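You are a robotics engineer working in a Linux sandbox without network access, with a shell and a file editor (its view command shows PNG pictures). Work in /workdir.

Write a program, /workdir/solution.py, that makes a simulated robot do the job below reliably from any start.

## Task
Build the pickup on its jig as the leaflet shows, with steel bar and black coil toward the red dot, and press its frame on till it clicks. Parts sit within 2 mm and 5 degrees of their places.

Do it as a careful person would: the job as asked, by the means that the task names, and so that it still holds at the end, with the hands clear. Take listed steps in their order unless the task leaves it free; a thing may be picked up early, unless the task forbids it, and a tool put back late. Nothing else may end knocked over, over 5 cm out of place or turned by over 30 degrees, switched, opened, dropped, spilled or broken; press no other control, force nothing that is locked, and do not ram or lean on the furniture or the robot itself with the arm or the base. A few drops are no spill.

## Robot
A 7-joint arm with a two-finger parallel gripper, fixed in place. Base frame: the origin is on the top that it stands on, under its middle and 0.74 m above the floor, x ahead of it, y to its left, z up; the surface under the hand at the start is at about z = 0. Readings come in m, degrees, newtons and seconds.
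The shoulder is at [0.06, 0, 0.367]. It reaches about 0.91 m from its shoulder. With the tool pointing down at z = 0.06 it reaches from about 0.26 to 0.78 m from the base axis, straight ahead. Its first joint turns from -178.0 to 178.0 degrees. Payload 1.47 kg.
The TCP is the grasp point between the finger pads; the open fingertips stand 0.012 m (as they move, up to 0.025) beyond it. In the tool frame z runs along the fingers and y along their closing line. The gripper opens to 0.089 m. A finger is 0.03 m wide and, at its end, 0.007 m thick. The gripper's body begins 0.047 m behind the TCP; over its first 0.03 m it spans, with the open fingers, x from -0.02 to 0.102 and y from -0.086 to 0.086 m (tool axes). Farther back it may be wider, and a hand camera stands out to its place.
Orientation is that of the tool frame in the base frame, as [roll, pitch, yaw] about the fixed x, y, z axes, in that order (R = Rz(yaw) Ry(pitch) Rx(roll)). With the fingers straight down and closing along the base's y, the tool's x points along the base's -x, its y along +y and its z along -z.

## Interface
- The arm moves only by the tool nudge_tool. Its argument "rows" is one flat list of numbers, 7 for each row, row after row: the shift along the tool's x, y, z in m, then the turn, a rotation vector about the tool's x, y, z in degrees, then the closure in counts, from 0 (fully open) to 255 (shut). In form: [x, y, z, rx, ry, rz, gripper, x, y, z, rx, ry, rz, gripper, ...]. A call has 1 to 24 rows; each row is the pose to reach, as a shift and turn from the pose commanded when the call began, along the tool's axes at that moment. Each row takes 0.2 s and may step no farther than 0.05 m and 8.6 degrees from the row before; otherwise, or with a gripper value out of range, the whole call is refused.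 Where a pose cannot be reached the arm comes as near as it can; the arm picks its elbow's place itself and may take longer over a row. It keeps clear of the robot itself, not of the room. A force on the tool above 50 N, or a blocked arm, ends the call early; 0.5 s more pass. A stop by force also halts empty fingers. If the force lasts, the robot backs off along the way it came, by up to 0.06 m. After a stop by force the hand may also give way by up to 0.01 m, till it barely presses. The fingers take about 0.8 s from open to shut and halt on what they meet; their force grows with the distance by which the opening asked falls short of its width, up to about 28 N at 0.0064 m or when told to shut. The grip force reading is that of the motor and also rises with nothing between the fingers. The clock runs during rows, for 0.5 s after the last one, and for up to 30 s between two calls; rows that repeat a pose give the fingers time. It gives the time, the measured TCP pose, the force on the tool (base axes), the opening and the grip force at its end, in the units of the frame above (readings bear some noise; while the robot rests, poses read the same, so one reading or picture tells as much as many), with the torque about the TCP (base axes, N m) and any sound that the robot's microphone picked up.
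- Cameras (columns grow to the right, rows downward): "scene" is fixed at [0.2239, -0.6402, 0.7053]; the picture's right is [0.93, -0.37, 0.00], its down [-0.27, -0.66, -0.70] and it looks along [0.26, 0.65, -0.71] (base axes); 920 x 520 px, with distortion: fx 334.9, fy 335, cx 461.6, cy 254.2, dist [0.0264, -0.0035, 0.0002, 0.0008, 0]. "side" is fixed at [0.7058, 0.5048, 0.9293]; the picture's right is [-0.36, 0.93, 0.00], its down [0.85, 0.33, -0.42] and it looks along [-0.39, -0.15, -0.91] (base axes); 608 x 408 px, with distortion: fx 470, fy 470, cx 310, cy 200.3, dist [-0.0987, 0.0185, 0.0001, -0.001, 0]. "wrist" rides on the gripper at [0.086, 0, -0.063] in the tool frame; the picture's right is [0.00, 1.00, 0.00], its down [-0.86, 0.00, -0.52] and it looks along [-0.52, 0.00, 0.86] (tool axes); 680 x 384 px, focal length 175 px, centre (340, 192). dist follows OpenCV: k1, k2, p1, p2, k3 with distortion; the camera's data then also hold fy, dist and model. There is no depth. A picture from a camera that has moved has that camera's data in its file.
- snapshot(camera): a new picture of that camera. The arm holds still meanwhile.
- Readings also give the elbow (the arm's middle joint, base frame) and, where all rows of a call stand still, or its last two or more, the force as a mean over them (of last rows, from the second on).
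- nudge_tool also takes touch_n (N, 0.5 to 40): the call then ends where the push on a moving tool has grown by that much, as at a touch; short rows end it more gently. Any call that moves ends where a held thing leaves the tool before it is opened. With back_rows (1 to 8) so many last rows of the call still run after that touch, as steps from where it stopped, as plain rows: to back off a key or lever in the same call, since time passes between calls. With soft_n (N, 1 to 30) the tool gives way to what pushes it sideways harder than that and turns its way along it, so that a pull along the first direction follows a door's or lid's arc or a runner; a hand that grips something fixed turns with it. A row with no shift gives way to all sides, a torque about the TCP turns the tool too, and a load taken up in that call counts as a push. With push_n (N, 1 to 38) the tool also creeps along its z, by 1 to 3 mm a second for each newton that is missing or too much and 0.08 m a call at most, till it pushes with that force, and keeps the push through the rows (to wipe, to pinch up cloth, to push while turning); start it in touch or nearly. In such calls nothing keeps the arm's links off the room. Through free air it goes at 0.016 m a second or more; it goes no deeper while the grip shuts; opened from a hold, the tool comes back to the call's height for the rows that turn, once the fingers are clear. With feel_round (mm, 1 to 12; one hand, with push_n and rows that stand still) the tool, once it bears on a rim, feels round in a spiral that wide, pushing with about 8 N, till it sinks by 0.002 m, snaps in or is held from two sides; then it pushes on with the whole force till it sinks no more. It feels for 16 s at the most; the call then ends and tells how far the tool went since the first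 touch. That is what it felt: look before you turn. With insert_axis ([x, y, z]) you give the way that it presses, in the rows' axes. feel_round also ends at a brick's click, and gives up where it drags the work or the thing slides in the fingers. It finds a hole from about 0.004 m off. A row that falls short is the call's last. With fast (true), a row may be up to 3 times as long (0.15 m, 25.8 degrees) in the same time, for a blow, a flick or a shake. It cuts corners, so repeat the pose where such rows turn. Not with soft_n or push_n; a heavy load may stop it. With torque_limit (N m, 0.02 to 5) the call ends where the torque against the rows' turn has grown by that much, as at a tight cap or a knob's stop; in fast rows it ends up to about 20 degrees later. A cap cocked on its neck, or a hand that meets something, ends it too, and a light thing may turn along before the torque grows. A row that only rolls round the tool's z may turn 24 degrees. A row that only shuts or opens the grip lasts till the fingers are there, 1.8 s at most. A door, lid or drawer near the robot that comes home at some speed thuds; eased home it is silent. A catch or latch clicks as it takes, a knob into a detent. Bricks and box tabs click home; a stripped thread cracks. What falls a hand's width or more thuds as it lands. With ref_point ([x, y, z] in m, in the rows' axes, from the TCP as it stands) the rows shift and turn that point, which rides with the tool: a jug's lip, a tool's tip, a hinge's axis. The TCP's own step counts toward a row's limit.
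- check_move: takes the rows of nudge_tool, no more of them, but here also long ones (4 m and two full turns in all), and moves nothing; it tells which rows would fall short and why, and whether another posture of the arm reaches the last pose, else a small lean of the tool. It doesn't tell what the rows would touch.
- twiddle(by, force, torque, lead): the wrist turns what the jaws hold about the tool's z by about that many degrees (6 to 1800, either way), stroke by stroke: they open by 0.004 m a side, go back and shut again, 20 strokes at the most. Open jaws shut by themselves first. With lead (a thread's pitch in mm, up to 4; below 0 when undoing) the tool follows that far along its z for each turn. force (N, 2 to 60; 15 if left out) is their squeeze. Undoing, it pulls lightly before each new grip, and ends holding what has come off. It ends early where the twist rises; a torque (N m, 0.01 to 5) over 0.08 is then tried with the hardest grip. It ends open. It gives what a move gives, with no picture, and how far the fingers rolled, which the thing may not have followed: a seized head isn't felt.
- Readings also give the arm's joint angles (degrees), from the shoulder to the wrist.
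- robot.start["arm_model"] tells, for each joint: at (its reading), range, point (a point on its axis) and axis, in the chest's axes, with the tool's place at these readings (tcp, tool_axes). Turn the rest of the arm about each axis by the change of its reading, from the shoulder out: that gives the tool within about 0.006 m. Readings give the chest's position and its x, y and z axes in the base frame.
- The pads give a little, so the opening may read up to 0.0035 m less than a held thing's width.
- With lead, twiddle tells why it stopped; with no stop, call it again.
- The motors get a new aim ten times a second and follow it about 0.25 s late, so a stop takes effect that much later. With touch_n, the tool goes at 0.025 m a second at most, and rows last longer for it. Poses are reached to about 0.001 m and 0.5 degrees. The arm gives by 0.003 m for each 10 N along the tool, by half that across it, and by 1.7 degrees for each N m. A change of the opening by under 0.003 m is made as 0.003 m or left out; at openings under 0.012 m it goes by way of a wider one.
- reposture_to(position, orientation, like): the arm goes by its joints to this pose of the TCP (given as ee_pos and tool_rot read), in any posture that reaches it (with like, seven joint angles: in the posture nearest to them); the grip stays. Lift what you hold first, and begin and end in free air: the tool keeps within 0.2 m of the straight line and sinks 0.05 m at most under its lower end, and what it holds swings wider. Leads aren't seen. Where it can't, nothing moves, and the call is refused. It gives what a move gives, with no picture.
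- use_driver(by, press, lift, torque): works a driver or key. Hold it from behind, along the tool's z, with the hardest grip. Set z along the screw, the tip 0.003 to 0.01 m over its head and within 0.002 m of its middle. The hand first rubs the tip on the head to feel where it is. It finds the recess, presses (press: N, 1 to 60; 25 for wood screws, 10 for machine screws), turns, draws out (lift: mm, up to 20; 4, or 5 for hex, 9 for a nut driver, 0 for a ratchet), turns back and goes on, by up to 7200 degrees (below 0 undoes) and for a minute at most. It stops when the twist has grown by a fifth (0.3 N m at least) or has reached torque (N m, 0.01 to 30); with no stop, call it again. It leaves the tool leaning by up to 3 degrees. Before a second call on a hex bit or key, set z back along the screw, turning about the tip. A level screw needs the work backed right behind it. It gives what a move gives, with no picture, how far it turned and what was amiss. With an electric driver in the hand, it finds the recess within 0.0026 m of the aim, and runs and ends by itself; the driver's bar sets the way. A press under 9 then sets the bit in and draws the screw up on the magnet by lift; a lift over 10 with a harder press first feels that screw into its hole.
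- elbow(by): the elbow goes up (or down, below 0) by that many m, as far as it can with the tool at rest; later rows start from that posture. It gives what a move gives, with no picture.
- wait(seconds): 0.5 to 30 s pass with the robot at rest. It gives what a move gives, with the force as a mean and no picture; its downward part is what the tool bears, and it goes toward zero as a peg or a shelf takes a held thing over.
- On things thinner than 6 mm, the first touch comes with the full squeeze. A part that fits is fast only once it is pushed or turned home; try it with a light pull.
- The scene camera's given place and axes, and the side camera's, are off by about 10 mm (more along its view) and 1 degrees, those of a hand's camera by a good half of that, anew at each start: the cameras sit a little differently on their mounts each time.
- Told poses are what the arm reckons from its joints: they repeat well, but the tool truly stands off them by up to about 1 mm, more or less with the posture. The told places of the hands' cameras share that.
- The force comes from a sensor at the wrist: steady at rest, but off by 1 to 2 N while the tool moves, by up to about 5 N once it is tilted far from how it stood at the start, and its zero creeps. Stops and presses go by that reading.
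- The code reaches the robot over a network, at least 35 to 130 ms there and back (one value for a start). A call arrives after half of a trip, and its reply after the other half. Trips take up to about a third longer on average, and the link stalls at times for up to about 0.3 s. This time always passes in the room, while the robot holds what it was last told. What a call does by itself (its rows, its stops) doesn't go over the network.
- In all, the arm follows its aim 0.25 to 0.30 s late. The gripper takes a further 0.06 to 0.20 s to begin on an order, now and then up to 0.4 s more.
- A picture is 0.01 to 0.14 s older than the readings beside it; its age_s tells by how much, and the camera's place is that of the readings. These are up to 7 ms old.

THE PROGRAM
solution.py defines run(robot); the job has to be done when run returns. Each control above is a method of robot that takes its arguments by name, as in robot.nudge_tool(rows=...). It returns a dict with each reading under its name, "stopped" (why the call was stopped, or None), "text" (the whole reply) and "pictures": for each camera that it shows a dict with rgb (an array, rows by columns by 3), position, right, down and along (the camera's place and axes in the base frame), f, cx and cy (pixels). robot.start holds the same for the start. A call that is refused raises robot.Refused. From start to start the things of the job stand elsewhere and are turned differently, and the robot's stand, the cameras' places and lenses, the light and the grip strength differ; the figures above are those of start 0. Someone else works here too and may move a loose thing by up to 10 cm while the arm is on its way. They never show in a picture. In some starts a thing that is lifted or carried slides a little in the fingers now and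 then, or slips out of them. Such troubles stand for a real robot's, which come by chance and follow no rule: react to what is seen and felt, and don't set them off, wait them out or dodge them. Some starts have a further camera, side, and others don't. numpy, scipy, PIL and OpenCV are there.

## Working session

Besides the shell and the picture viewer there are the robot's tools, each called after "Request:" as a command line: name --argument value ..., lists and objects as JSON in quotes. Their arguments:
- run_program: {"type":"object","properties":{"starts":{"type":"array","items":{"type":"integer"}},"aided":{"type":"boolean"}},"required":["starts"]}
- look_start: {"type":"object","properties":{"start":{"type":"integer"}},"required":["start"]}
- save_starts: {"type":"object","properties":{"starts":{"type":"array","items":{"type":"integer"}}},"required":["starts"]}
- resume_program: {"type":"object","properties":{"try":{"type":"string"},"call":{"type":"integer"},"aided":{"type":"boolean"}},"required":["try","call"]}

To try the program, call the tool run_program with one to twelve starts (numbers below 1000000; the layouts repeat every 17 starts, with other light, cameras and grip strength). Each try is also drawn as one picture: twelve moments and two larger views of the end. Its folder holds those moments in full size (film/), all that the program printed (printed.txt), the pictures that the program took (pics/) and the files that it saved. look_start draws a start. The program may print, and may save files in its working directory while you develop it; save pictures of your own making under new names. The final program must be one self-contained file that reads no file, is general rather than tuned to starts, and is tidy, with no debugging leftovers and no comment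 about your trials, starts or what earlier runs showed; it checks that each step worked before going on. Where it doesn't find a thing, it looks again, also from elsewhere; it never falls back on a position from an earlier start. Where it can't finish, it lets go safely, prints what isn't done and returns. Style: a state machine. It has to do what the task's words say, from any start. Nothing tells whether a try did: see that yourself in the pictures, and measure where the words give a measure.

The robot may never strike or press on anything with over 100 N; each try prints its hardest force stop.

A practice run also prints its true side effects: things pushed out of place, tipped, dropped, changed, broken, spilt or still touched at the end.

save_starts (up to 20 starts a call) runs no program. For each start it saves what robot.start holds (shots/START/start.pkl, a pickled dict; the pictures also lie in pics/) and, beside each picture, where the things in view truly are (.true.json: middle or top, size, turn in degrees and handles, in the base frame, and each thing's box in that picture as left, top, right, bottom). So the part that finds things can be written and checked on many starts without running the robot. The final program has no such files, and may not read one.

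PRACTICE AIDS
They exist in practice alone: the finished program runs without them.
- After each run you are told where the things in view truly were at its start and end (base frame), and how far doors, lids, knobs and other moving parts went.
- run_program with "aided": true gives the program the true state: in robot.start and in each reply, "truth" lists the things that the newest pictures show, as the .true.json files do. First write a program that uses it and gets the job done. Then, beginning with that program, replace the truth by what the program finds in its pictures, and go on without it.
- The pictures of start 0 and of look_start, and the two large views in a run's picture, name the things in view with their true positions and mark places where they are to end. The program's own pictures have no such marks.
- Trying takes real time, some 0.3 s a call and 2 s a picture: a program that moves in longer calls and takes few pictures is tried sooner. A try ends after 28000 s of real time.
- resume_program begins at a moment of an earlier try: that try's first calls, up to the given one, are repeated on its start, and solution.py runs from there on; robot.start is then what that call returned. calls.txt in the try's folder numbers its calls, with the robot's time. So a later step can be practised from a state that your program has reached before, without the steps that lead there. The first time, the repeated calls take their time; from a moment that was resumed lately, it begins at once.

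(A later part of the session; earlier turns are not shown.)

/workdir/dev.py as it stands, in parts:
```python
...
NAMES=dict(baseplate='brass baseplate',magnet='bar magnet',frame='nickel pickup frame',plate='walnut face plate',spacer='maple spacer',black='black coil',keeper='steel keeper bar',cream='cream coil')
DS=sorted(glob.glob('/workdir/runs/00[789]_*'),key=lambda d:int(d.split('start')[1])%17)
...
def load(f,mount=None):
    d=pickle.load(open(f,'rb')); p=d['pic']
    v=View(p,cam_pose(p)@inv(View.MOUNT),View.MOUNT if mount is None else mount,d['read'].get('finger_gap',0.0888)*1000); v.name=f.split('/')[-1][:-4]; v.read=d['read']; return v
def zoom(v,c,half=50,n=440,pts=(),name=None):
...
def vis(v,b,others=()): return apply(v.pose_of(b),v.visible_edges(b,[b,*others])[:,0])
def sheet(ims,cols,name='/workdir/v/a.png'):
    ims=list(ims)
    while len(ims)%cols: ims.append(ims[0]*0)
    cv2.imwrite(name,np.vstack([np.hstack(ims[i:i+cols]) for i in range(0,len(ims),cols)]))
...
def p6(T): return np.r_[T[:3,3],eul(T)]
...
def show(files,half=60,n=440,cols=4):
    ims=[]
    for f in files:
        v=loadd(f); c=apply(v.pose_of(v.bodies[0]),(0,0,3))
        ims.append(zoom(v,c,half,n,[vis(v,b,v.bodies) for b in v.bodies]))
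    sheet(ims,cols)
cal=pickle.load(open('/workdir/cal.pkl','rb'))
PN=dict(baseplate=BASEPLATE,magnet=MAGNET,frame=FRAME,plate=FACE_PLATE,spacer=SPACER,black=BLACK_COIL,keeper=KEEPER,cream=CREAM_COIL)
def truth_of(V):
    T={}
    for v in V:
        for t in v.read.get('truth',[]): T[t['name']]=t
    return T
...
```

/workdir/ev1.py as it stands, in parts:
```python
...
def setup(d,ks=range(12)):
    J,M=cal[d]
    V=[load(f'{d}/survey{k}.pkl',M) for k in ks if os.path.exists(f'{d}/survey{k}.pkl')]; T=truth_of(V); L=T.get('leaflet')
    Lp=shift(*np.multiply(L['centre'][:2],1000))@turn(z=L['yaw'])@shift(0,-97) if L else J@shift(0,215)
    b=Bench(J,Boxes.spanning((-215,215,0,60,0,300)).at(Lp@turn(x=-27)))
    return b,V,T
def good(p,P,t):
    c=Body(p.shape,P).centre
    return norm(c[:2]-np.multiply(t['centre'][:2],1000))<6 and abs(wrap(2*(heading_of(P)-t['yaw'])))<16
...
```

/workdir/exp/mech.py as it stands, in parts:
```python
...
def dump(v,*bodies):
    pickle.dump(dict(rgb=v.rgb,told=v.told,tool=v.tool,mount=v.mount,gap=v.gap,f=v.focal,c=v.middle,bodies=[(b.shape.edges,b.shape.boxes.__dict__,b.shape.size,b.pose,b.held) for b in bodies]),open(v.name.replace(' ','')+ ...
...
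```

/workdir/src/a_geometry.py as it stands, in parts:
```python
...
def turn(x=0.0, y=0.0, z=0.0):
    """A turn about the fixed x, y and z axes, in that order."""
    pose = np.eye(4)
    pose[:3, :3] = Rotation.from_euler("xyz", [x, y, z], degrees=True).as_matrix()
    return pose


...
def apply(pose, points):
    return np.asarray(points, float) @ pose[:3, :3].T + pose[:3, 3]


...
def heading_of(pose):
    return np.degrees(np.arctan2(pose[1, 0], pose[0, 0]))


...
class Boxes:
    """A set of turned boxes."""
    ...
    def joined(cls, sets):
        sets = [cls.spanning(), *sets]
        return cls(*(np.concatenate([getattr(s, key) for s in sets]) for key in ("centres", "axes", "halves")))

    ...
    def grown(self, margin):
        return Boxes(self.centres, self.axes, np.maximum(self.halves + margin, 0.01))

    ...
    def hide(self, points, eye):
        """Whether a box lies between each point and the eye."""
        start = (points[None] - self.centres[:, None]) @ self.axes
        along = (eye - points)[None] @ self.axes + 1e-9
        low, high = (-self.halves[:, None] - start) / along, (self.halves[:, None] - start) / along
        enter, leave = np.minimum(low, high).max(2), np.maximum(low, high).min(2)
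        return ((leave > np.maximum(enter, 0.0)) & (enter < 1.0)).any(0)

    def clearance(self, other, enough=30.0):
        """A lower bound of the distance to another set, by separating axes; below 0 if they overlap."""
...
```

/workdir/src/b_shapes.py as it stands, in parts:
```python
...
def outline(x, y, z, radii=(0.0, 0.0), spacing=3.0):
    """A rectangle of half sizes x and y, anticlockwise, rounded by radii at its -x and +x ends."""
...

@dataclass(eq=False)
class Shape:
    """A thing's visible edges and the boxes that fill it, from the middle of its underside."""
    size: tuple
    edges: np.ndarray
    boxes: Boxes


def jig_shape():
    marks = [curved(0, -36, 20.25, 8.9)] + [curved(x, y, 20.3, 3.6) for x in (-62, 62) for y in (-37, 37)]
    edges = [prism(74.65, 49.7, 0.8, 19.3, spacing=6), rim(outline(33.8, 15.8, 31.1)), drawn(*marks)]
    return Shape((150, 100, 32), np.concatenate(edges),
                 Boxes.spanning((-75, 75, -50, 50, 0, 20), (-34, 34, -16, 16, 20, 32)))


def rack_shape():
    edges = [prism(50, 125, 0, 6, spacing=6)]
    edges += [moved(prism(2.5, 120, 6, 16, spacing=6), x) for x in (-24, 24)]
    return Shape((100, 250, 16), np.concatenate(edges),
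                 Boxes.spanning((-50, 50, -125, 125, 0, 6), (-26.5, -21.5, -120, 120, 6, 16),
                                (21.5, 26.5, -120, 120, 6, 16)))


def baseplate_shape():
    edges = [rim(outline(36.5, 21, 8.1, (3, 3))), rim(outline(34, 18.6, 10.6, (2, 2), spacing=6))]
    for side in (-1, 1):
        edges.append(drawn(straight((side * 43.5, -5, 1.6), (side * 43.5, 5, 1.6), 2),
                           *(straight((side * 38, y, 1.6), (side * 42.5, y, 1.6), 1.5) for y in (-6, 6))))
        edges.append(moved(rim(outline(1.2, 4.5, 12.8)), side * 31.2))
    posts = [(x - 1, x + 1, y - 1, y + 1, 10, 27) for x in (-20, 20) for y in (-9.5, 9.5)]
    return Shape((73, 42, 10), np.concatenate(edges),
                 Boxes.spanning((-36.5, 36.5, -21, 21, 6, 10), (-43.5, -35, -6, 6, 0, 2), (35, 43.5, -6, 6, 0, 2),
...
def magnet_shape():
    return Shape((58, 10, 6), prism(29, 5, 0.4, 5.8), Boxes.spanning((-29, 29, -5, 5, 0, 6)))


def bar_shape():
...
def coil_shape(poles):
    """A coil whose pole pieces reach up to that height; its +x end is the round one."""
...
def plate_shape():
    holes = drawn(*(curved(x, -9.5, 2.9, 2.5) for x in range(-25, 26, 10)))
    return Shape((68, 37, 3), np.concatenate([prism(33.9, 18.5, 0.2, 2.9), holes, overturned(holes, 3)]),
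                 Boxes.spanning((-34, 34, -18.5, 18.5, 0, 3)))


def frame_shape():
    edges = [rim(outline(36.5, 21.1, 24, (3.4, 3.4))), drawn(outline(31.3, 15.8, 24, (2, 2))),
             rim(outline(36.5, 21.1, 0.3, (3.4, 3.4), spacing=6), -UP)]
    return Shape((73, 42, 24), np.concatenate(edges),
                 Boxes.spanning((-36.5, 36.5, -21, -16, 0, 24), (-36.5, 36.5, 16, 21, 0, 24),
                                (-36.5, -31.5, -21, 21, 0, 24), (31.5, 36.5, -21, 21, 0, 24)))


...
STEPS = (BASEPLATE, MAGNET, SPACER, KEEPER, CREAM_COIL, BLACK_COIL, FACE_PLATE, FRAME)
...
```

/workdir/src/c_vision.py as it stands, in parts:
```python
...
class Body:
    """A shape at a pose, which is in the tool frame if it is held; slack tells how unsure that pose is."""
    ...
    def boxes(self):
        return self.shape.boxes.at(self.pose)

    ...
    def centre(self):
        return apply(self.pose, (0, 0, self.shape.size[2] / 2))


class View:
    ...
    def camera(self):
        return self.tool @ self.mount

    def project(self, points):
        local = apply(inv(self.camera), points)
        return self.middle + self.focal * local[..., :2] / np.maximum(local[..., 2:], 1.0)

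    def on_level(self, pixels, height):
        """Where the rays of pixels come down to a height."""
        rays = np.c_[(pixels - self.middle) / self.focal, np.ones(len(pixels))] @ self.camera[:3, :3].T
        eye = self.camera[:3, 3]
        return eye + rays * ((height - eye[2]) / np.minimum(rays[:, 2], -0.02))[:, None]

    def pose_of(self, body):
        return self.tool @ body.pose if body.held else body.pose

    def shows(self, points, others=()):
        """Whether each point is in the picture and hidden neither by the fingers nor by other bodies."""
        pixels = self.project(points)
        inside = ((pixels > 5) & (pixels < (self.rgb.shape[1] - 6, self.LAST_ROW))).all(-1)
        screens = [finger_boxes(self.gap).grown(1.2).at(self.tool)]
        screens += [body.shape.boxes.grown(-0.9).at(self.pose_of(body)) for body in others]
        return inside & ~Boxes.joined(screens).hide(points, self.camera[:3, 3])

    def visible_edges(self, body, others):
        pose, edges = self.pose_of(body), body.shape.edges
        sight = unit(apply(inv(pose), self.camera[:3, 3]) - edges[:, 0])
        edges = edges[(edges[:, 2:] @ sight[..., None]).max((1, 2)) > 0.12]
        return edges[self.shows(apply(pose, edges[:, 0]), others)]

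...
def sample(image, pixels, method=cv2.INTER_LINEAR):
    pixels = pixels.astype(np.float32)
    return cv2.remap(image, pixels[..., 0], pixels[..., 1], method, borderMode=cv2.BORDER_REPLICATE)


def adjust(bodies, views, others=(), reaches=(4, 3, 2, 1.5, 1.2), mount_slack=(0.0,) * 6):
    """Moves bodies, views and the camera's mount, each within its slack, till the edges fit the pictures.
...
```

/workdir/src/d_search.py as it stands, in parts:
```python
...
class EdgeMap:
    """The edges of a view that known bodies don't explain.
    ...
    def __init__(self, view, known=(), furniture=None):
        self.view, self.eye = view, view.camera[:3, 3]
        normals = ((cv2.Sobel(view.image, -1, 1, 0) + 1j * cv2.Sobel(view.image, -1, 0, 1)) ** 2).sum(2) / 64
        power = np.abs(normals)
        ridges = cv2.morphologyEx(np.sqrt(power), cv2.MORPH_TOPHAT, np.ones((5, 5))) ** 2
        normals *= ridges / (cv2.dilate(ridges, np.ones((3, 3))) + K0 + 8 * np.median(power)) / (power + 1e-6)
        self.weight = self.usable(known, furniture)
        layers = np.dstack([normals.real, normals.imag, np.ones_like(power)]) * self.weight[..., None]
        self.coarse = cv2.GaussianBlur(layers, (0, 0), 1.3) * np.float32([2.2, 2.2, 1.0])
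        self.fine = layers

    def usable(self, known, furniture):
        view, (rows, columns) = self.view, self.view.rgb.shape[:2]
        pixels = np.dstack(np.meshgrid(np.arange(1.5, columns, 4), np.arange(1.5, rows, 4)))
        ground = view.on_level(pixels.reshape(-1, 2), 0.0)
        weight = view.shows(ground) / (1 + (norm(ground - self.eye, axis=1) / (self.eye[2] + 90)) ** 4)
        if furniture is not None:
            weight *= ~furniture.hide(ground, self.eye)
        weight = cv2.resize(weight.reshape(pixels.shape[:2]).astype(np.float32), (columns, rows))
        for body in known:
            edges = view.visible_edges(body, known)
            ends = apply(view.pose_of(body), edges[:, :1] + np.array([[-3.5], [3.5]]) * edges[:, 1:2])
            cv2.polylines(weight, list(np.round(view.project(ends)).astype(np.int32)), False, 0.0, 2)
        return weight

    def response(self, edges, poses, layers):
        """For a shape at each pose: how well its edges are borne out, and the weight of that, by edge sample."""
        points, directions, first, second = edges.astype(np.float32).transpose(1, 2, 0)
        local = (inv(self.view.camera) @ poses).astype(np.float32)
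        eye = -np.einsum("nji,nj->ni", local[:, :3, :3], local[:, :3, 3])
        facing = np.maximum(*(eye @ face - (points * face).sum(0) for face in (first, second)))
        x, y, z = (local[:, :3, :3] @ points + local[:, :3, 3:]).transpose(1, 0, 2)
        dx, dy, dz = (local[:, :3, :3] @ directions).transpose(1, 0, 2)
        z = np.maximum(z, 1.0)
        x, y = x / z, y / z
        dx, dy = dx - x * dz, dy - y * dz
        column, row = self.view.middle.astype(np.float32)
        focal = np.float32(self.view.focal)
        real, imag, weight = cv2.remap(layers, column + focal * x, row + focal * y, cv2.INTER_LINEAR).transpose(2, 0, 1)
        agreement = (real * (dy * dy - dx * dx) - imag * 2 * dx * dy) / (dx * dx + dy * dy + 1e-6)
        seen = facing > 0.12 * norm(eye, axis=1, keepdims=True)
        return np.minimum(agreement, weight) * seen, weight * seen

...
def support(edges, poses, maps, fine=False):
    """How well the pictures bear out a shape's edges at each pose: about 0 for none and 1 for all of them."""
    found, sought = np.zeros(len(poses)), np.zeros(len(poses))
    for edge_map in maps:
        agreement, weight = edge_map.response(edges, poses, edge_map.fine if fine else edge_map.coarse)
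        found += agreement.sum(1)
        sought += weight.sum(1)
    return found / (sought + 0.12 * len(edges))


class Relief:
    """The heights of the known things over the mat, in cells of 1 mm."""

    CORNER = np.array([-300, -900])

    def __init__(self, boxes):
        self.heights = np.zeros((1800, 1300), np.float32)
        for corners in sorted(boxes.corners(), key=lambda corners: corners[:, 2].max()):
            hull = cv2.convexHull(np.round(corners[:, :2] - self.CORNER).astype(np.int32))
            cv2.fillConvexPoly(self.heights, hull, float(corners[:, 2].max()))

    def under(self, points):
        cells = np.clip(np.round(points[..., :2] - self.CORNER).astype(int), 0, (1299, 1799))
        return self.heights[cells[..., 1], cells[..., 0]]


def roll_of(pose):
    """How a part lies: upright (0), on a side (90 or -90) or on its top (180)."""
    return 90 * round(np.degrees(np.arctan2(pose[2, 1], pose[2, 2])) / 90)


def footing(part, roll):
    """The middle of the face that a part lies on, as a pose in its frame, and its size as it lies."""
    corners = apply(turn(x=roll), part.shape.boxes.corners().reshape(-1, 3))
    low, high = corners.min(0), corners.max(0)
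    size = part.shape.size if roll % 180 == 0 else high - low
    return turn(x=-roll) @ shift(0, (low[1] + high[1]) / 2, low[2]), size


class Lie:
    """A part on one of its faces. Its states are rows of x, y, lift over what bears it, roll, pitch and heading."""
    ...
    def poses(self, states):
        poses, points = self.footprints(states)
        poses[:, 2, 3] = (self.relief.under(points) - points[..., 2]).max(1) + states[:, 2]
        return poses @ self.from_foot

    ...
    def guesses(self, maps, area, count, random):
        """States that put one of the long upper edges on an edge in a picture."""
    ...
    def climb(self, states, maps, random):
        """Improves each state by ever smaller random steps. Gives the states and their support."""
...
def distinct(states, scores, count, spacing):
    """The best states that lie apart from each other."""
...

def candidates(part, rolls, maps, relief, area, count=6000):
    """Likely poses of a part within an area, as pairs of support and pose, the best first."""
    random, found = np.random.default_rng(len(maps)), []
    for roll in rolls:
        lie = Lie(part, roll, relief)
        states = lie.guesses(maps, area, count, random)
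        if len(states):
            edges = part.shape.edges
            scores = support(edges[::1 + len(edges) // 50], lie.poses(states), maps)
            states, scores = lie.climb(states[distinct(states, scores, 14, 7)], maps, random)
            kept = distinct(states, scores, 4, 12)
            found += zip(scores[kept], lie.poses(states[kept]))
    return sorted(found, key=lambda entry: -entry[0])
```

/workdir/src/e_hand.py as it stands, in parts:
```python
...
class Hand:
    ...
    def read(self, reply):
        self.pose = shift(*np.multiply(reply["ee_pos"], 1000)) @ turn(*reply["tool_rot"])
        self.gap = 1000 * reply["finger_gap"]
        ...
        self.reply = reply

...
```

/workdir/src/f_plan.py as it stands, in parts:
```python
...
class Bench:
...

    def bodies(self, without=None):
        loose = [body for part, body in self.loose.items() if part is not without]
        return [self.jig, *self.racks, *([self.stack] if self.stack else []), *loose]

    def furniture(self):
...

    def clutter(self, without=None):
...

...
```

View /workdir/v/a.png

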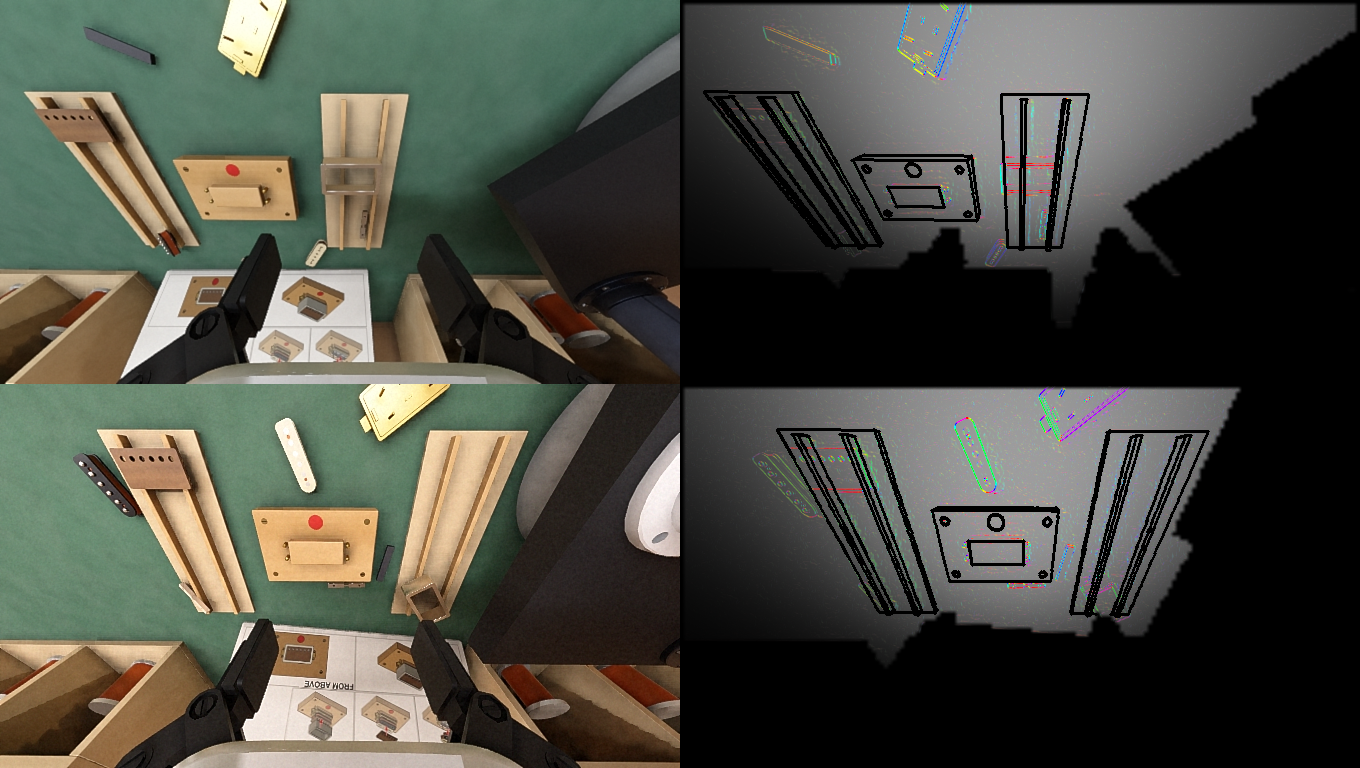

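```bash
cd /workdir && export OMP_NUM_THREADS=1 OPENBLAS_NUM_THREADS=1; python3 - <<'EOF'
p='/workdir/src/d_search.py'; s=open(p).read()
s=s.replace("weight *= ~furniture.hide(ground, self.eye)","weight *= ~furniture.grown(5).hide(ground, self.eye)")
a=s.index('    found, sought = np.zeros(len(poses))'); b=s.index('class Relief')
s=s[:a]+'''    found, sought = np.zeros((2, len(poses), len(edges)), np.float32)
    for edge_map in maps:
        agreement, weight = edge_map.response(edges, poses, edge_map.fine if fine else edge_map.coarse)
        found += agreement
        sought += weight
    return found.sum(1) / (np.maximum(sought, K1 * sought.max(1, keepdims=True)) + 0.1).sum(1)


'''+s[b:]
s=s.replace('K0=50','K0=50;K1=.35')
open(p,'w').write(s)
EOF
time python3 ev1.py
```

```text
 0 basep 0.41/0.00 magne 0.43/0.00 frame 0.47/0.18 plate 0.37/0.00 space 0.43/0.00 black 0.30/0.00 keepe 0.31/0.00 cream 0.43/0.00
 1 basep 0.37/0.18 magne 0.30/0.36 frame 0.35/0.00 plate 0.37/0.22 space 0.31/0.19 black 0.36/0.00 keepe 0.37/0.19 cream 0.43/0.00
 2 basep 0.42/0.00 magne 0.40/0.00 frame 0.46/0.00 plate 0.37/0.00 space 0.47/0.00 black 0.33/0.00 keepe 0.28/0.00 cream 0.43/0.00
 3 basep 0.40/0.00 magne 0.36/0.00 frame 0.51/0.00 plate 0.36/0.00 space 0.45/0.22 black 0.25/0.00 keepe 0.34/0.22 cream 0.42/0.00
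 4 basep 0.35/0.00 magne 0.39/0.00 frame 0.60/0.18 plate 0.37/0.00 space 0.45/0.00 black 0.17/0.00 keepe 0.32/0.00 cream 0.37/0.00
 5 basep 0.33/0.00 magne 0.36/0.00 frame 0.54/0.17 plate 0.38/0.00 space 0.41/0.00 black 0.30/0.00 keepe 0.28/0.00 cream 0.35/0.00
 6 basep 0.34/0.00 magne 0.34/0.00 frame 0.56/0.00 plate 0.36/0.00 space 0.37/0.00 black 0.32/0.00 keepe 0.26/0.00 cream 0.48/0.00
 7 basep 0.36/0.00 magne 0.37/0.00 frame 0.55/0.18 plate 0.36/0.00 space 0.41/0.00 black 0.28/0.00 keepe 0.38/0.00 cream 0.45/0.00
 8 basep 0.35/0.00 magne 0.38/0.28 frame 0.58/0.00 plate 0.36/0.17 space 0.34/0.25 black 0.30/0.21 keepe 0.34/0.25 cream 0.42/0.21
 9 basep 0.38/0.00 magne 0.44/0.35 frame 0.60/0.00 plate 0.36/0.20 space 0.40/0.33 black 0.32/0.25 keepe 0.28/0.33 cream 0.46/0.28
10 basep 0.34/0.00 magne 0.30/0.00 frame 0.52/0.18 plate 0.37/0.00 space 0.39/0.24 black 0.33/0.00 keepe 0.37/0.24 cream 0.34/0.00
11 basep 0.40/0.00 magne 0.43/0.00 frame 0.56/0.00 plate 0.36/0.00 space 0.38/0.00 black 0.32/0.00 keepe 0.32/0.00 cream 0.35/0.00
12 basep 0.34/0.00 magne 0.42/0.00 frame 0.39/0.00 plate 0.34/0.00 space 0.38/0.00 black 0.34/0.00 keepe 0.27/0.00 cream 0.40/0.00
13 basep 0.42/0.00 magne 0.46/0.00 frame 0.52/0.20 plate 0.34/0.00 space 0.39/0.23 black 0.21/0.00 keepe 0.00/0.23 cream 0.41/0.00
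14 basep 0.36/0.00 magne 0.38/0.00 frame 0.57/0.20 plate 0.36/0.00 space 0.36/0.00 black 0.24/0.00 keepe 0.36/0.00 cream 0.43/0.00
15 basep 0.38/0.00 magne 0.40/0.00 frame 0.56/0.00 plate 0.39/0.00 space 0.39/0.00 black 0.33/0.00 keepe 0.39/0.00 cream 0.36/0.00
16 basep 0.33/0.00 magne 0.40/0.00 frame 0.53/0.00 plate 0.32/0.00 space 0.42/0.00 black 0.36/0.00 keepe 0.39/0.00 cream 0.42/0.00
real	0m47.721s
user	1m28.002s
sys	0m1.120s
```

```bash
cd /workdir && export OMP_NUM_THREADS=1 OPENBLAS_NUM_THREADS=1; cat > ev2.py <<'EOF'
# true poses per layout, from close-ups, seeded by truth
from ev1 import *
def job(d):
    b,V,T=setup(d); J=b.frame; M=cal[d][1]; out={}
    rel=Relief(b.clutter())
    maps=[EdgeMap(v,b.bodies(),b.furniture()) for v in V]
    for n,p in PN.items():
        t=T.get(NAMES[n])
        if not t: continue
        c0=np.multiply(t['centre'],1000); area=lambda P:norm(P[:,:2]-c0[:2],axis=1)<50
        CV=[load(f,M) for f in sorted(glob.glob(f'{d}/{n}[0-2].pkl'))]
        CV=[v for v in CV if norm(np.multiply(truth_of([v]).get(NAMES[n],t)['centre'],1000)-c0)<3]
        mm=maps+[EdgeMap(v,b.bodies(),b.furniture()) for v in CV]
        c=[(s,P) for s,P in candidates(p,(0,) if t['tilt']<50 else (90,-90),mm,rel,area,3000) if good(p,P,t)]
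        if c:
            body=Body(p.shape,c[0][1],(2,2,2,6,4,4)); sh=adjust([body],CV or V,b.bodies())[0] ; out[n]=(body.pose,c[0][0],sh,len(CV),t)
    return out
if __name__=='__main__':
    with Pool(2) as P: R=P.map(job,DS)
    pickle.dump(R,open('gt.pkl','wb'))
    for i,o in enumerate(R): print(i,' '.join(f"{n[:3]} {o[n][1]:.2f}/{o[n][2]:.2f}/{o[n][3]}/{norm(Body(PN[n].shape,o[n][0]).centre-np.multiply(o[n][4]['centre'],1000)):.0f}" if n in o else n+' --' for n in PN))
EOF
time python3 ev2.py
```

```text
0 bas 0.41/0.86/3/8 mag 0.47/0.82/3/2 fra 0.48/0.90/3/2 pla 0.37/0.87/3/1 spa 0.46/0.96/3/2 bla 0.37/0.85/3/3 kee 0.32/0.82/0/2 cre 0.49/0.96/3/2
1 bas 0.36/0.83/3/8 mag 0.32/0.88/3/2 fra 0.38/0.92/3/2 pla 0.38/0.95/3/2 spa 0.31/0.91/3/1 bla 0.31/0.80/3/1 kee 0.37/0.81/0/2 cre 0.46/0.96/3/2
2 bas 0.40/0.82/3/8 mag 0.43/0.86/3/1 fra 0.49/0.95/3/1 pla 0.40/0.88/3/1 spa 0.47/0.86/0/1 bla 0.35/0.83/3/1 kee 0.34/0.83/0/1 cre 0.47/0.95/3/1
3 bas 0.41/0.89/3/8 mag 0.38/0.84/3/2 fra 0.52/1.00/3/1 pla 0.37/0.86/3/1 spa 0.47/0.97/3/1 bla 0.28/0.80/3/2 kee 0.35/0.84/0/1 cre 0.49/0.99/3/1
4 bas 0.35/0.83/3/8 mag 0.37/0.91/3/1 fra 0.59/0.98/3/2 pla 0.39/0.91/3/1 spa 0.44/0.89/3/2 bla 0.38/0.84/3/2 kee 0.33/0.75/0/1 cre 0.31/0.72/3/2
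5 bas 0.35/0.86/3/8 mag 0.38/0.87/3/2 fra 0.54/0.99/3/2 pla 0.39/0.95/3/2 spa 0.46/1.00/3/1 bla 0.35/0.80/3/2 kee 0.29/0.74/0/1 cre 0.43/0.97/3/1
6 bas 0.38/0.82/3/8 mag 0.37/0.96/3/2 fra 0.56/0.99/3/2 pla 0.39/0.94/3/2 spa 0.41/0.82/3/2 bla 0.35/0.87/3/2 kee 0.26/0.86/0/1 cre 0.50/0.96/3/2
7 bas 0.36/0.86/0/8 mag 0.37/0.97/3/2 fra 0.55/0.97/3/2 pla 0.39/0.90/3/1 spa 0.42/0.89/3/1 bla 0.30/0.80/3/1 kee 0.37/0.86/0/1 cre 0.48/0.97/3/1
8 bas 0.38/0.80/3/8 mag 0.38/0.83/3/1 fra 0.59/0.96/3/2 pla 0.37/0.89/3/2 spa 0.37/0.94/3/2 bla 0.36/0.86/3/4 kee 0.35/0.75/0/2 cre 0.49/0.99/3/1
9 bas 0.40/0.83/3/8 mag 0.40/0.95/3/1 fra 0.60/0.96/3/1 pla 0.39/0.90/3/1 spa 0.44/0.86/3/1 bla 0.35/0.81/3/2 kee 0.28/0.78/0/1 cre 0.50/0.98/3/1
10 bas 0.35/0.74/3/8 mag 0.33/0.81/3/2 fra 0.55/0.94/3/1 pla 0.39/0.91/3/2 spa 0.43/0.79/3/3 bla 0.33/0.72/3/3 kee 0.38/0.79/0/1 cre 0.41/0.90/3/2
11 bas 0.40/0.84/1/8 mag 0.40/0.75/3/1 fra 0.57/0.98/3/2 pla 0.41/0.88/3/1 spa 0.45/0.85/3/2 bla 0.34/0.84/3/2 kee 0.32/0.90/0/2 cre 0.43/0.96/3/2
12 bas 0.37/0.78/3/9 mag 0.40/0.93/3/2 fra 0.37/0.83/3/2 pla 0.35/0.90/3/2 spa 0.43/0.97/3/3 bla 0.35/0.84/3/3 kee 0.27/0.79/0/2 cre 0.42/0.91/3/2
13 bas 0.41/0.81/3/9 mag 0.41/0.84/3/1 fra 0.50/0.98/3/2 pla 0.38/0.98/3/1 spa 0.43/0.92/3/1 bla 0.23/0.66/3/3 kee 0.24/0.81/0/1 cre 0.46/0.97/3/1
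14 bas 0.38/0.82/3/8 mag 0.33/0.96/1/1 fra 0.60/0.96/3/2 pla 0.37/0.84/3/2 spa 0.34/0.93/3/1 bla 0.25/0.81/3/2 kee 0.38/0.76/0/2 cre 0.46/0.94/3/2
15 bas 0.38/0.89/3/8 mag 0.40/0.95/3/2 fra 0.56/0.98/3/2 pla 0.40/0.89/3/2 spa 0.44/0.96/3/2 bla 0.30/0.87/3/2 kee 0.38/0.87/0/1 cre 0.38/0.81/3/1
16 bas 0.33/0.76/3/8 mag 0.39/0.68/3/2 fra 0.53/0.84/0/1 pla 0.38/0.85/3/1 spa 0.44/0.94/3/2 bla 0.34/0.84/3/2 kee 0.39/0.93/0/1 cre 0.44/0.96/3/3
real	0m33.175s
user	0m59.806s
sys	0m1.069s
```

```bash
cd /workdir && export OMP_NUM_THREADS=1 OPENBLAS_NUM_THREADS=1; cat > t3.py <<'EOF'
from ev1 import *
GT=pickle.load(open('gt.pkl','rb'))
def face(p,P):
    foot,(l,w,h)=footing(p,roll_of(P)); return apply(P@foot,outline(l/2-4,w/2-1.6,h,spacing=2)[:,0])
for i,d in enumerate(DS):
    b,V,T=setup(d); J=b.frame
    wood=[np.median(sample(v.image,v.project(Q[ok])[None])[0],0) for v in V for Q in [apply(J,outline(50,42,20)[:,0])] for ok in [v.shows(Q,[b.jig])] if ok.sum()>10]
    mat=[np.median(sample(v.image,v.project(Q[ok])[None])[0],0) for v in V for Q in [apply(J,outline(100,160,0)[:,0])] for ok in [v.shows(Q,[b.jig])] if ok.sum()>10]
    w=np.median(wood,0); print(i,'wood',w.round(),'mat',np.median(mat,0).round(),end=' ')
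    for n in ('magnet','keeper','spacer','black','cream'):
        Q=face(PN[n],GT[i][n][0]); cs=[]
        for v in V:
            ok=v.shows(Q,b.bodies())&~b.furniture().hide(Q,v.camera[:3,3])&(norm(Q-v.camera[:3,3],axis=1)<380)
            if ok.mean()>.6: cs.append(np.median(sample(v.image,v.project(Q[ok])[None])[0],0))
        g=np.array(cs)[:,0]/w[0]; print(n[:3],np.percentile(g,[0,30,100]),end=' ')
    print()
EOF
python3 t3.py | sed 's/\[ */[/g; s/  */ /g; s/0\././g'
```

```text
0 wood [201. 16. 109.] mat [74. 97. 81.] mag [.35 .38 .46] kee [.46 .5 1.11] spa [.83 .88 1.17] bla [.16 .17 .32] cre [.8 .95 1.07] 
1 wood [217. 169. 112.] mat [87. 11. 87.] mag [.2 .28 .42] kee [.5 .53 1.17] spa [1.02 1.09 1.17] bla [.23 .39 .56] cre [1.06 1.11 1.17] 
2 wood [19. 141. 83.] mat [7. 9. 62.] mag [.37 .38 .46] kee [.51 .63 1.33] spa [1.19 1.21 1.33] bla [.15 .17 .51] cre [.74 .91 1.07] 
3 wood [224. 175. 119.] mat [86. 109. 88.] mag [.36 .38 .48] kee [.38 .61 .84] spa [1.04 1.09 1.14] bla [.2 .28 .51] cre [.85 1. 1.1 ] 
4 wood [176. 139. 88.] mat [61. 86. 64.] mag [.2 .26 .41] kee [.44 .49 1.11] spa [1.11 1.17 1.33] bla [.16 .23 .46] cre [1.06 1.08 1.2 ] 
5 wood [224. 177. 122.] mat [87. 112. 93.] mag [.22 .31 .45] kee [.54 .75 1.14] spa [.87 .98 1.1 ] bla [.19 .24 .54] cre [1. 1.09 1.13] 
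6 wood [204. 157. 101.] mat [77. 104. 83.] mag [.21 .28 .4 ] kee [.61 .66 1.25] spa [.9 1.02 1.21] bla [.17 .19 .53] cre [.88 1.03 1.22] 
7 wood [179. 126. 76.] mat [57. 72. 52.] mag [.33 .34 .43] kee [.37 .48 .75] spa [1.05 1.08 1.2 ] bla [.07 .11 .31] cre [.92 1.05 1.11] 
8 wood [208. 162. 112.] mat [74. 10. 82.] mag [.29 .34 .46] kee [.44 .53 1.1 ] spa [.83 1. 1.18] bla [.38 .42 .56] cre [.85 .9 1.06] 
9 wood [184. 15. 105.] mat [65. 95. 8.] mag [.38 .38 .46] kee [.37 .41 1.37] spa [.87 .9 1.26] bla [.09 .14 .43] cre [.99 1.12 1.31] 
10 wood [247. 176. 116.] mat [91. 109. 87.] mag [.4 .43 .46] kee [.41 .47 1.03] spa [.88 .92 1.03] bla [.11 .17 .3 ] cre [.75 .91 1.03] 
11 wood [176. 141. 10.] mat [65. 9. 76.] mag [.36 .38 .44] kee [.52 .53 .65] spa [1.04 1.12 1.32] bla [.11 .13 .43] cre [1.15 1.17 1.21] 
12 wood [255. 196. 131.] mat [104. 131. 107.] mag [.21 .28 .43] kee [.52 .58 .96] spa [.9 1. 1. ] bla [.2 .25 .51] cre [.92 .94 1. ] 
13 wood [185. 141. 96.] mat [7. 95. 79.] mag [.19 .24 .38] kee [.54 .63 1.31] spa [1.01 1.16 1.27] bla [.18 .34 .66] cre [1.12 1.14 1.33] 
14 wood [185. 141. 87.] mat [64. 87. 64.] mag [.18 .22 .32] kee [.51 .62 1.37] spa [1.03 1.13 1.25] bla [.28 .3 .67] cre [.97 1.1 1.36] 
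15 wood [219. 183. 125.] mat [94. 127. 107.] mag [.31 .36 .46] kee [.47 .57 1.01] spa [1.05 1.1 1.16] bla [.21 .3 .57] cre [.92 .95 1.11] 
16 wood [22. 172. 119.] mat [83. 106. 89.] mag [.3 .36 .43] kee [.44 .54 .78] spa [.94 .97 1.12] bla [.24 .28 .49] cre [.97 1.13 1.16] 
```

```bash
cd /workdir && export OMP_NUM_THREADS=1 OPENBLAS_NUM_THREADS=1; python3 - <<'EOF'
p='/workdir/src/d_search.py'; s=open(p).read()
s=s.replace('K0=50;K1=.35\n','').replace('K0','50').replace('K1','0.35')
a=s.index('        normals *= ridges'); b=s.index('    def response')
s=s[:a]+'''        normals *= ridges / (cv2.dilate(ridges, np.ones((3, 3))) + 50 + 8 * np.median(power)) / (power + 1e-6)
        self.fine = np.dstack([normals.real, normals.imag, np.ones_like(power)])
        self.weigh(self.usable(known, furniture))

    def weigh(self, weight):
        self.fine *= weight[..., None]
        self.coarse = cv2.GaussianBlur(self.fine, (0, 0), 1.3) * np.float32([2.2, 2.2, 1.0])

    def usable(self, known, furniture):
        view, (rows, columns) = self.view, self.view.rgb.shape[:2]
        pixels = np.dstack(np.meshgrid(np.arange(1.5, columns, 4), np.arange(1.5, rows, 4)))
        ground = view.on_level(pixels.reshape(-1, 2), 0.0)
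        weight = view.shows(ground) / (1 + (norm(ground - self.eye, axis=1) / (self.eye[2] + 90)) ** 4)
        if furniture is not None:
            weight *= ~furniture.grown(5).hide(ground, self.eye)
        weight = cv2.resize(weight.reshape(pixels.shape[:2]).astype(np.float32), (columns, rows))
        for body in known:
            edges = view.visible_edges(body, known)
            ends = apply(view.pose_of(body), edges[:, :1] + np.array([[-3.5], [3.5]]) * edges[:, 1:2])
            cv2.polylines(weight, list(np.round(view.project(ends)).astype(np.int32)), False, 0.0, 2)
        return weight

    def blank(self, boxes):
        """Leaves out all that these boxes cover."""
        weight = np.ones(self.fine.shape[:2], np.float32)
        for corners in boxes.grown(2.0).corners():
            if apply(inv(self.view.camera), corners)[:, 2].min() > 15:
                cv2.fillConvexPoly(weight, cv2.convexHull(np.round(self.view.project(corners)).astype(np.int32)), 0.0)
        self.weigh(weight)

'''+s[b:]
a=s.index('def candidates')
s=s[:a]+'''def shades(points, views, screens):
    """The middle red level at the points, for each near view that shows most of them."""
    levels = []
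    for view in views:
        eye = view.camera[:3, 3]
        seen = view.shows(points) & ~screens.hide(points, eye) & (norm(points - eye, axis=1) < 1.7 * eye[2])
        if seen.mean() > 0.5:
            levels.append(np.median(sample(view.image, view.project(points[seen])[None])[0, :, 0]))
    return np.array(levels)


class Search:
    """A search for loose parts in some views of the bench."""

    LEAST = 0.16

    def __init__(self, bench, views, area):
        self.bench, self.views, self.area = bench, views, area
        self.furniture = bench.furniture()
        self.maps = [EdgeMap(view, bench.fixtures(), self.furniture) for view in views]
        self.known = [body.boxes for body in bench.fixtures()]
        self.random = np.random.default_rng(len(views))
        for body in bench.loose.values():
            self.settle(body)

    def settle(self, body):
        self.known.append(body.boxes)
        for edge_map in self.maps:
            edge_map.blank(body.boxes)

    def misfit(self, part, pose):
        """How far the darkest and the brightest look of a part's upper face lie from what it should show."""
        foot, (length, breadth, height) = footing(part, roll_of(pose))
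        points = apply(pose @ foot, outline(length / 2 - 4, breadth / 2 - 1.6, height, spacing=2)[:, 0])
        levels = shades(points, self.views, Boxes.joined([*self.known, self.furniture]).grown(-1)) / self.bench.wood
        if not len(levels):
            return 0.3
        extremes = np.array([levels.min(), levels.max()])
        return np.abs(extremes - extremes.clip(*np.transpose(part.tones))).sum()

    def candidates(self, part):
        """Likely poses of a part, as pairs of merit and body, the best first."""
        relief, found = Relief(Boxes.joined(self.known)), []
        edges = part.shape.edges[::1 + len(part.shape.edges) // 50]
        for roll in part.lies:
            lie = Lie(part, roll, relief)
            states = lie.guesses(self.maps, self.area, 6000, self.random)
            if not len(states):
                continue
            states = states[distinct(states, support(edges, lie.poses(states), self.maps), 18, 7)]
            states, scores = lie.climb(states, self.maps, self.random)
            kept = distinct(states, scores, 7, 12)
            for score, pose in zip(scores[kept], lie.poses(states[kept])):
                body = Body(part.shape, pose)
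                merit = score - self.LEAST - 0.5 * self.misfit(part, pose) - 0.02 * (roll != 0)
                if merit > 0 and body.boxes.clearance(self.furniture, 1) > -3:
                    found.append((merit, body))
        return sorted(found, key=lambda entry: -entry[0])[:8]

    def find(self, parts):
        """The bodies of as many of the parts as are found. Large ones go first, since their rims look like bars."""
        found = {}
        for group in ([part for part in parts if part.shape.size[1] > 30], parts, parts):
            group = [part for part in group if part not in found]
            for part, body in zip(group, best_choice([self.candidates(part) for part in group])[1]):
                if body:
                    found[part] = body
                    self.settle(body)
        return found


def best_choice(options, taken=()):
    """The greatest sum of merits, with one body or None from each list, such that no two bodies overlap."""
    if not options:
        return 0.0, []
    best, ceiling = (-1.0, []), sum(entries[0][0] for entries in options[1:] if entries)
    for merit, body in [*options[0], (0.0, None)]:
        if merit + ceiling > best[0] and not (body and any(overlap(body, other) for other in taken)):
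            total, rest = best_choice(options[1:], (*taken, body) if body else taken)
            best = max(best, (merit + total, [body, *rest]), key=lambda entry: entry[0])
    return best


def overlap(first, second):
    """Whether two bodies stand in each other's place, seen from above."""
    columns = [Boxes(body.centre[None] * (1, 1, 0), turn(z=heading_of(body.pose))[None, :3, :3],
                     np.array([[body.shape.size[0] / 2, body.shape.size[1] / 2, 20.0]])) for body in (first, second)]
    return columns[0].clearance(columns[1], 1) < 0.5
'''
open(p,'w').write(s)
p='/workdir/src/b_shapes.py'; s=open(p).read()
a=s.index('@dataclass(eq=False)\nclass Part'); b=s.index('STEPS =')
s=s[:a]+'''@dataclass(eq=False)
class Part:
    """A part of the pickup.

    seat is its place from the baseplate's underside, and entry the height over it at which it hangs free.
    tips is the fingertips' height over its underside when it is held. grips are those that leave room at
    the seat: the axis that the fingers close along, and how far their middle may lie from the part's.
    lies are the rolls at which it can come to rest and looks different. tones are the ranges of its darkest
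    and its brightest look, as shares of the jig's wood.
    """
    name: str
    shape: Shape
    seat: tuple
    entry: float
    tips: float
    grips: dict
    lies: tuple
    tones: tuple = ((0, 2), (0, 2))
    reversible: bool = True


PALE, DARK, BLACK, STEEL = ((0.75, 2), (0, 2)), ((0, 0.45), (0, 0.52)), ((0, 0.5), (0, 0.75)), ((0.3, 0.7), (0.5, 2))
BASEPLATE = Part("baseplate", baseplate_shape(), (0, 0, 0), 14, 3.0, {"y": (0, -8, 8)}, (0,))
MAGNET = Part("magnet", magnet_shape(), (0, 0, 10.5), 20, 2.0, {"y": (0,)}, (0, 90), DARK)
SPACER = Part("spacer", bar_shape(), (0, 9.5, 10.5), 20, 1.3, {"x": (12,)}, (0, 90), PALE)
KEEPER = Part("steel bar", bar_shape(), (0, -9.5, 10.5), 20, 1.3, {"x": (-12,)}, (0, 90), STEEL)
CREAM_COIL = Part("cream coil", coil_shape(11), (0, 9.5, 16.5), 14, 2.0, {"x": (7,)}, (0, 90), PALE, False)
BLACK_COIL = Part("black coil", coil_shape(14.3), (0, -9.5, 16.5), 14, 2.0, {"x": (-7.5,)}, (0, 90), BLACK, False)
FACE_PLATE = Part("face plate", plate_shape(), (0, 0, 27.5), 9, -4.0, {"x": (0,)}, (0,), reversible=False)
FRAME = Part("frame", frame_shape(), (0, 0, 8.5), 27, 12.0, {"y": (0, -8, 8), "x": (0,)}, (0,))
'''+s[b:]
open(p,'w').write(s)
p='/workdir/src/f_plan.py'; s=open(p).read()
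s=s.replace('''    def bodies(self, without=None):
        loose = [body for part, body in self.loose.items() if part is not without]
        return [self.jig, *self.racks, *([self.stack] if self.stack else []), *loose]
''','''    def fixtures(self):
        return [self.jig, *self.racks, *([self.stack] if self.stack else [])]

    def bodies(self, without=None):
        return [*self.fixtures(), *(body for part, body in self.loose.items() if part is not without)]
''')
open(p,'w').write(s)
EOF
cat > ev3.py <<'EOF'
from ev1 import *
GT=pickle.load(open('gt.pkl','rb'))
KS=eval(sys.argv[1]) if len(sys.argv)>1 else range(12)
def job(i):
    b,V,T=setup(DS[i],KS); J=b.frame; t0=time.time()
    b.wood=np.median(shades(apply(J,outline(50,42,20)[:,0]),V,b.jig.boxes.grown(-1)))
    area=lambda P:(np.abs(apply(inv(J),P)[:,:2]-(0,-15))<(360,260)).all(1)
    F=Search(b,V,area).find(STEPS); out=[]
    for n,p in PN.items():
        if p not in F: out.append(n+' MISSING'); continue
        P,G=F[p].pose,GT[i][n][0]; e=norm(F[p].centre-Body(p.shape,G).centre); a=np.degrees(np.arccos(min(1,abs(P[:3,0]@G[:3,0]))))
        r=np.degrees(np.arccos(min(1,abs(P[:3,2]@G[:3,2]))))
        out.append(f'{n[:3]} {e:.0f}/{a:.0f}/{r:.0f}'+(' !!' if e>4 or a>6 or r>30 else ''))
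    return f'{i:2d} {time.time()-t0:.0f}s '+' '.join(out)
if __name__=='__main__':
    with Pool(2) as P:
        for r in P.imap(job,range(17)): print(r)
EOF
time python3 ev3.py
```

```text
 0 7s bas 0/1/3 mag 1/0/5 fra 0/1/1 pla 1/1/2 spa 1/1/5 bla 1/1/1 kee 0/1/2 cre 1/2/2
 1 7s bas 1/0/2 mag 0/1/2 fra 1/0/0 pla 0/2/2 spa 1/0/2 bla 1/1/3 kee 1/0/5 cre 1/0/1
 2 7s bas 1/0/1 mag 0/1/1 fra 0/0/1 pla 0/2/2 spa 0/0/4 bla 0/1/1 kee 0/1/7 cre 1/0/1
 3 7s bas 0/0/0 mag 1/1/11 fra 1/1/1 pla 0/1/2 spa 1/0/4 bla 1/2/3 kee 0/1/2 cre 1/0/1
 4 6s bas 1/0/2 mag 1/0/3 fra 0/0/2 pla 1/0/2 spa 1/1/17 bla 1/1/0 kee 1/1/5 cre 1/3/3
 5 6s bas 0/0/0 mag 0/2/6 fra 1/0/0 pla 0/0/2 spa 0/1/3 bla 0/0/3 kee 0/1/3 cre 1/0/2
 6 7s bas 0/1/1 mag 1/1/7 fra 0/0/0 pla 0/1/2 spa 0/1/2 bla 1/2/2 kee 0/1/81 !! cre 1/0/2
 7 6s bas 0/1/1 mag 1/0/7 fra 0/1/1 pla 1/1/1 spa 1/1/4 bla 0/2/1 kee 0/1/6 cre 0/0/1
 8 6s bas 1/1/2 mag 1/0/7 fra 0/1/0 pla 0/0/1 spa 0/0/4 bla 2/1/2 kee 1/1/6 cre 1/1/1
 9 6s bas 1/0/1 mag 1/1/2 fra 0/0/1 pla 1/1/2 spa 1/1/3 bla 1/0/2 kee 1/1/5 cre 1/0/0
10 7s bas 1/0/1 mag 1/1/1 fra 1/0/0 pla 1/1/2 spa 1/0/4 bla 0/2/2 kee 1/0/3 cre 2/1/14
11 6s bas 0/1/1 mag 0/1/3 fra 1/0/1 pla 0/0/1 spa 1/0/5 bla 1/1/2 kee 1/1/18 cre 2/0/1
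12 7s bas 0/1/1 mag 0/1/5 fra 1/1/0 pla 0/0/0 spa 1/1/5 bla 0/2/2 kee 1/0/0 cre 2/1/1
13 6s bas 0/0/1 mag 1/2/5 fra 1/1/1 pla 1/1/1 spa 1/1/4 bla 3/1/2 kee 1/1/11 cre 1/1/1
14 7s bas 1/1/1 mag 1/0/7 fra 0/1/1 pla 0/1/1 spa 2/1/13 bla 1/1/3 kee 0/1/5 cre 1/1/2
15 7s bas 1/0/2 mag 0/1/3 fra 1/1/1 pla 0/0/1 spa 1/1/9 bla 1/1/3 kee 0/0/2 cre 1/0/3
16 7s bas 1/1/1 mag 1/2/3 fra 0/0/1 pla 1/0/1 spa 1/0/1 bla 1/1/1 kee 0/0/0 cre 2/1/3
real	0m59.025s
user	1m49.181s
sys	0m1.381s
```

```bash
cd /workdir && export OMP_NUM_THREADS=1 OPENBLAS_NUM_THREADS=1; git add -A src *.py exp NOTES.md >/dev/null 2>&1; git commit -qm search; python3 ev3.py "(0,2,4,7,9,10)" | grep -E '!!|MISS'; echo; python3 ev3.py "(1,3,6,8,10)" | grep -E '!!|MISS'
```

```text
13 4s bas 0/0/2 mag 0/1/1 fra 1/0/0 pla 0/0/2 spa 0/1/18 bla 5/5/8 !! kee 1/1/6 cre 1/0/3
14 4s bas 1/2/2 mag 1/1/4 fra 1/0/0 pla 0/1/1 spa 2/3/12 bla 8/3/73 !! kee 0/0/5 cre 1/0/3

 3 4s bas 0/0/2 mag 2/1/7 fra 0/0/0 pla 247/20/11 !! spa 1/0/7 bla 1/2/4 kee 0/1/2 cream MISSING
10 3s bas 1/1/1 mag 289/63/90 !! fra 1/1/1 pla 1/1/3 spa 1/1/2 bla 0/1/1 kee 0/1/2 cre 1/2/8
12 4s bas 1/1/1 mag 1/0/2 fra 1/1/1 pla 0/1/3 spa 2/2/2 bla 6/8/75 !! kee 1/1/8 cre 2/1/5
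13 4s bas 1/0/1 mag 0/1/2 fra 1/0/1 pla 1/0/5 spa 1/2/8 black MISSING kee 431/20/37 !! cre 1/1/2
14 4s bas 1/0/0 mag 1/0/9 fra 0/0/1 pla 0/1/4 spa 2/2/12 bla 11/2/8 !! kee 0/0/1 cre 1/0/3
15 4s bas 0/1/1 mag 1/1/1 fra 0/1/2 pla 1/0/1 spa 1/2/13 bla 6/1/3 !! kee 1/1/6 cre 1/0/4bash: git: command not found
```

```bash
cd /workdir && cat > t3.py <<'EOF'
from ev1 import *
GT=pickle.load(open('gt.pkl','rb')); ims=[]
for i,n in ((13,'black'),(14,'black'),(4,'cream')):
    d=DS[i]; body=Body(PN[n].shape,GT[i][n][0]); print(p6(inv(cal[d][0])@body.pose))
    for k in range(3):
        v=load(f'{d}/{n}{k}.pkl',cal[d][1]); ims.append(zoom(v,body.centre,45,330,[vis(v,body)] if k==2 else []))
    ims.append(zoom(v,body.centre,45,330))
sheet(ims,4)
EOF
python3 t3.py
```

```text
[249.35  16.11   6.49 -84.73  -0.12  76.98]
[127.22 -16.83  15.92 -92.7    0.53  77.47]
[-157.29  -94.26   14.24  -11.73    9.6   121.18]
```

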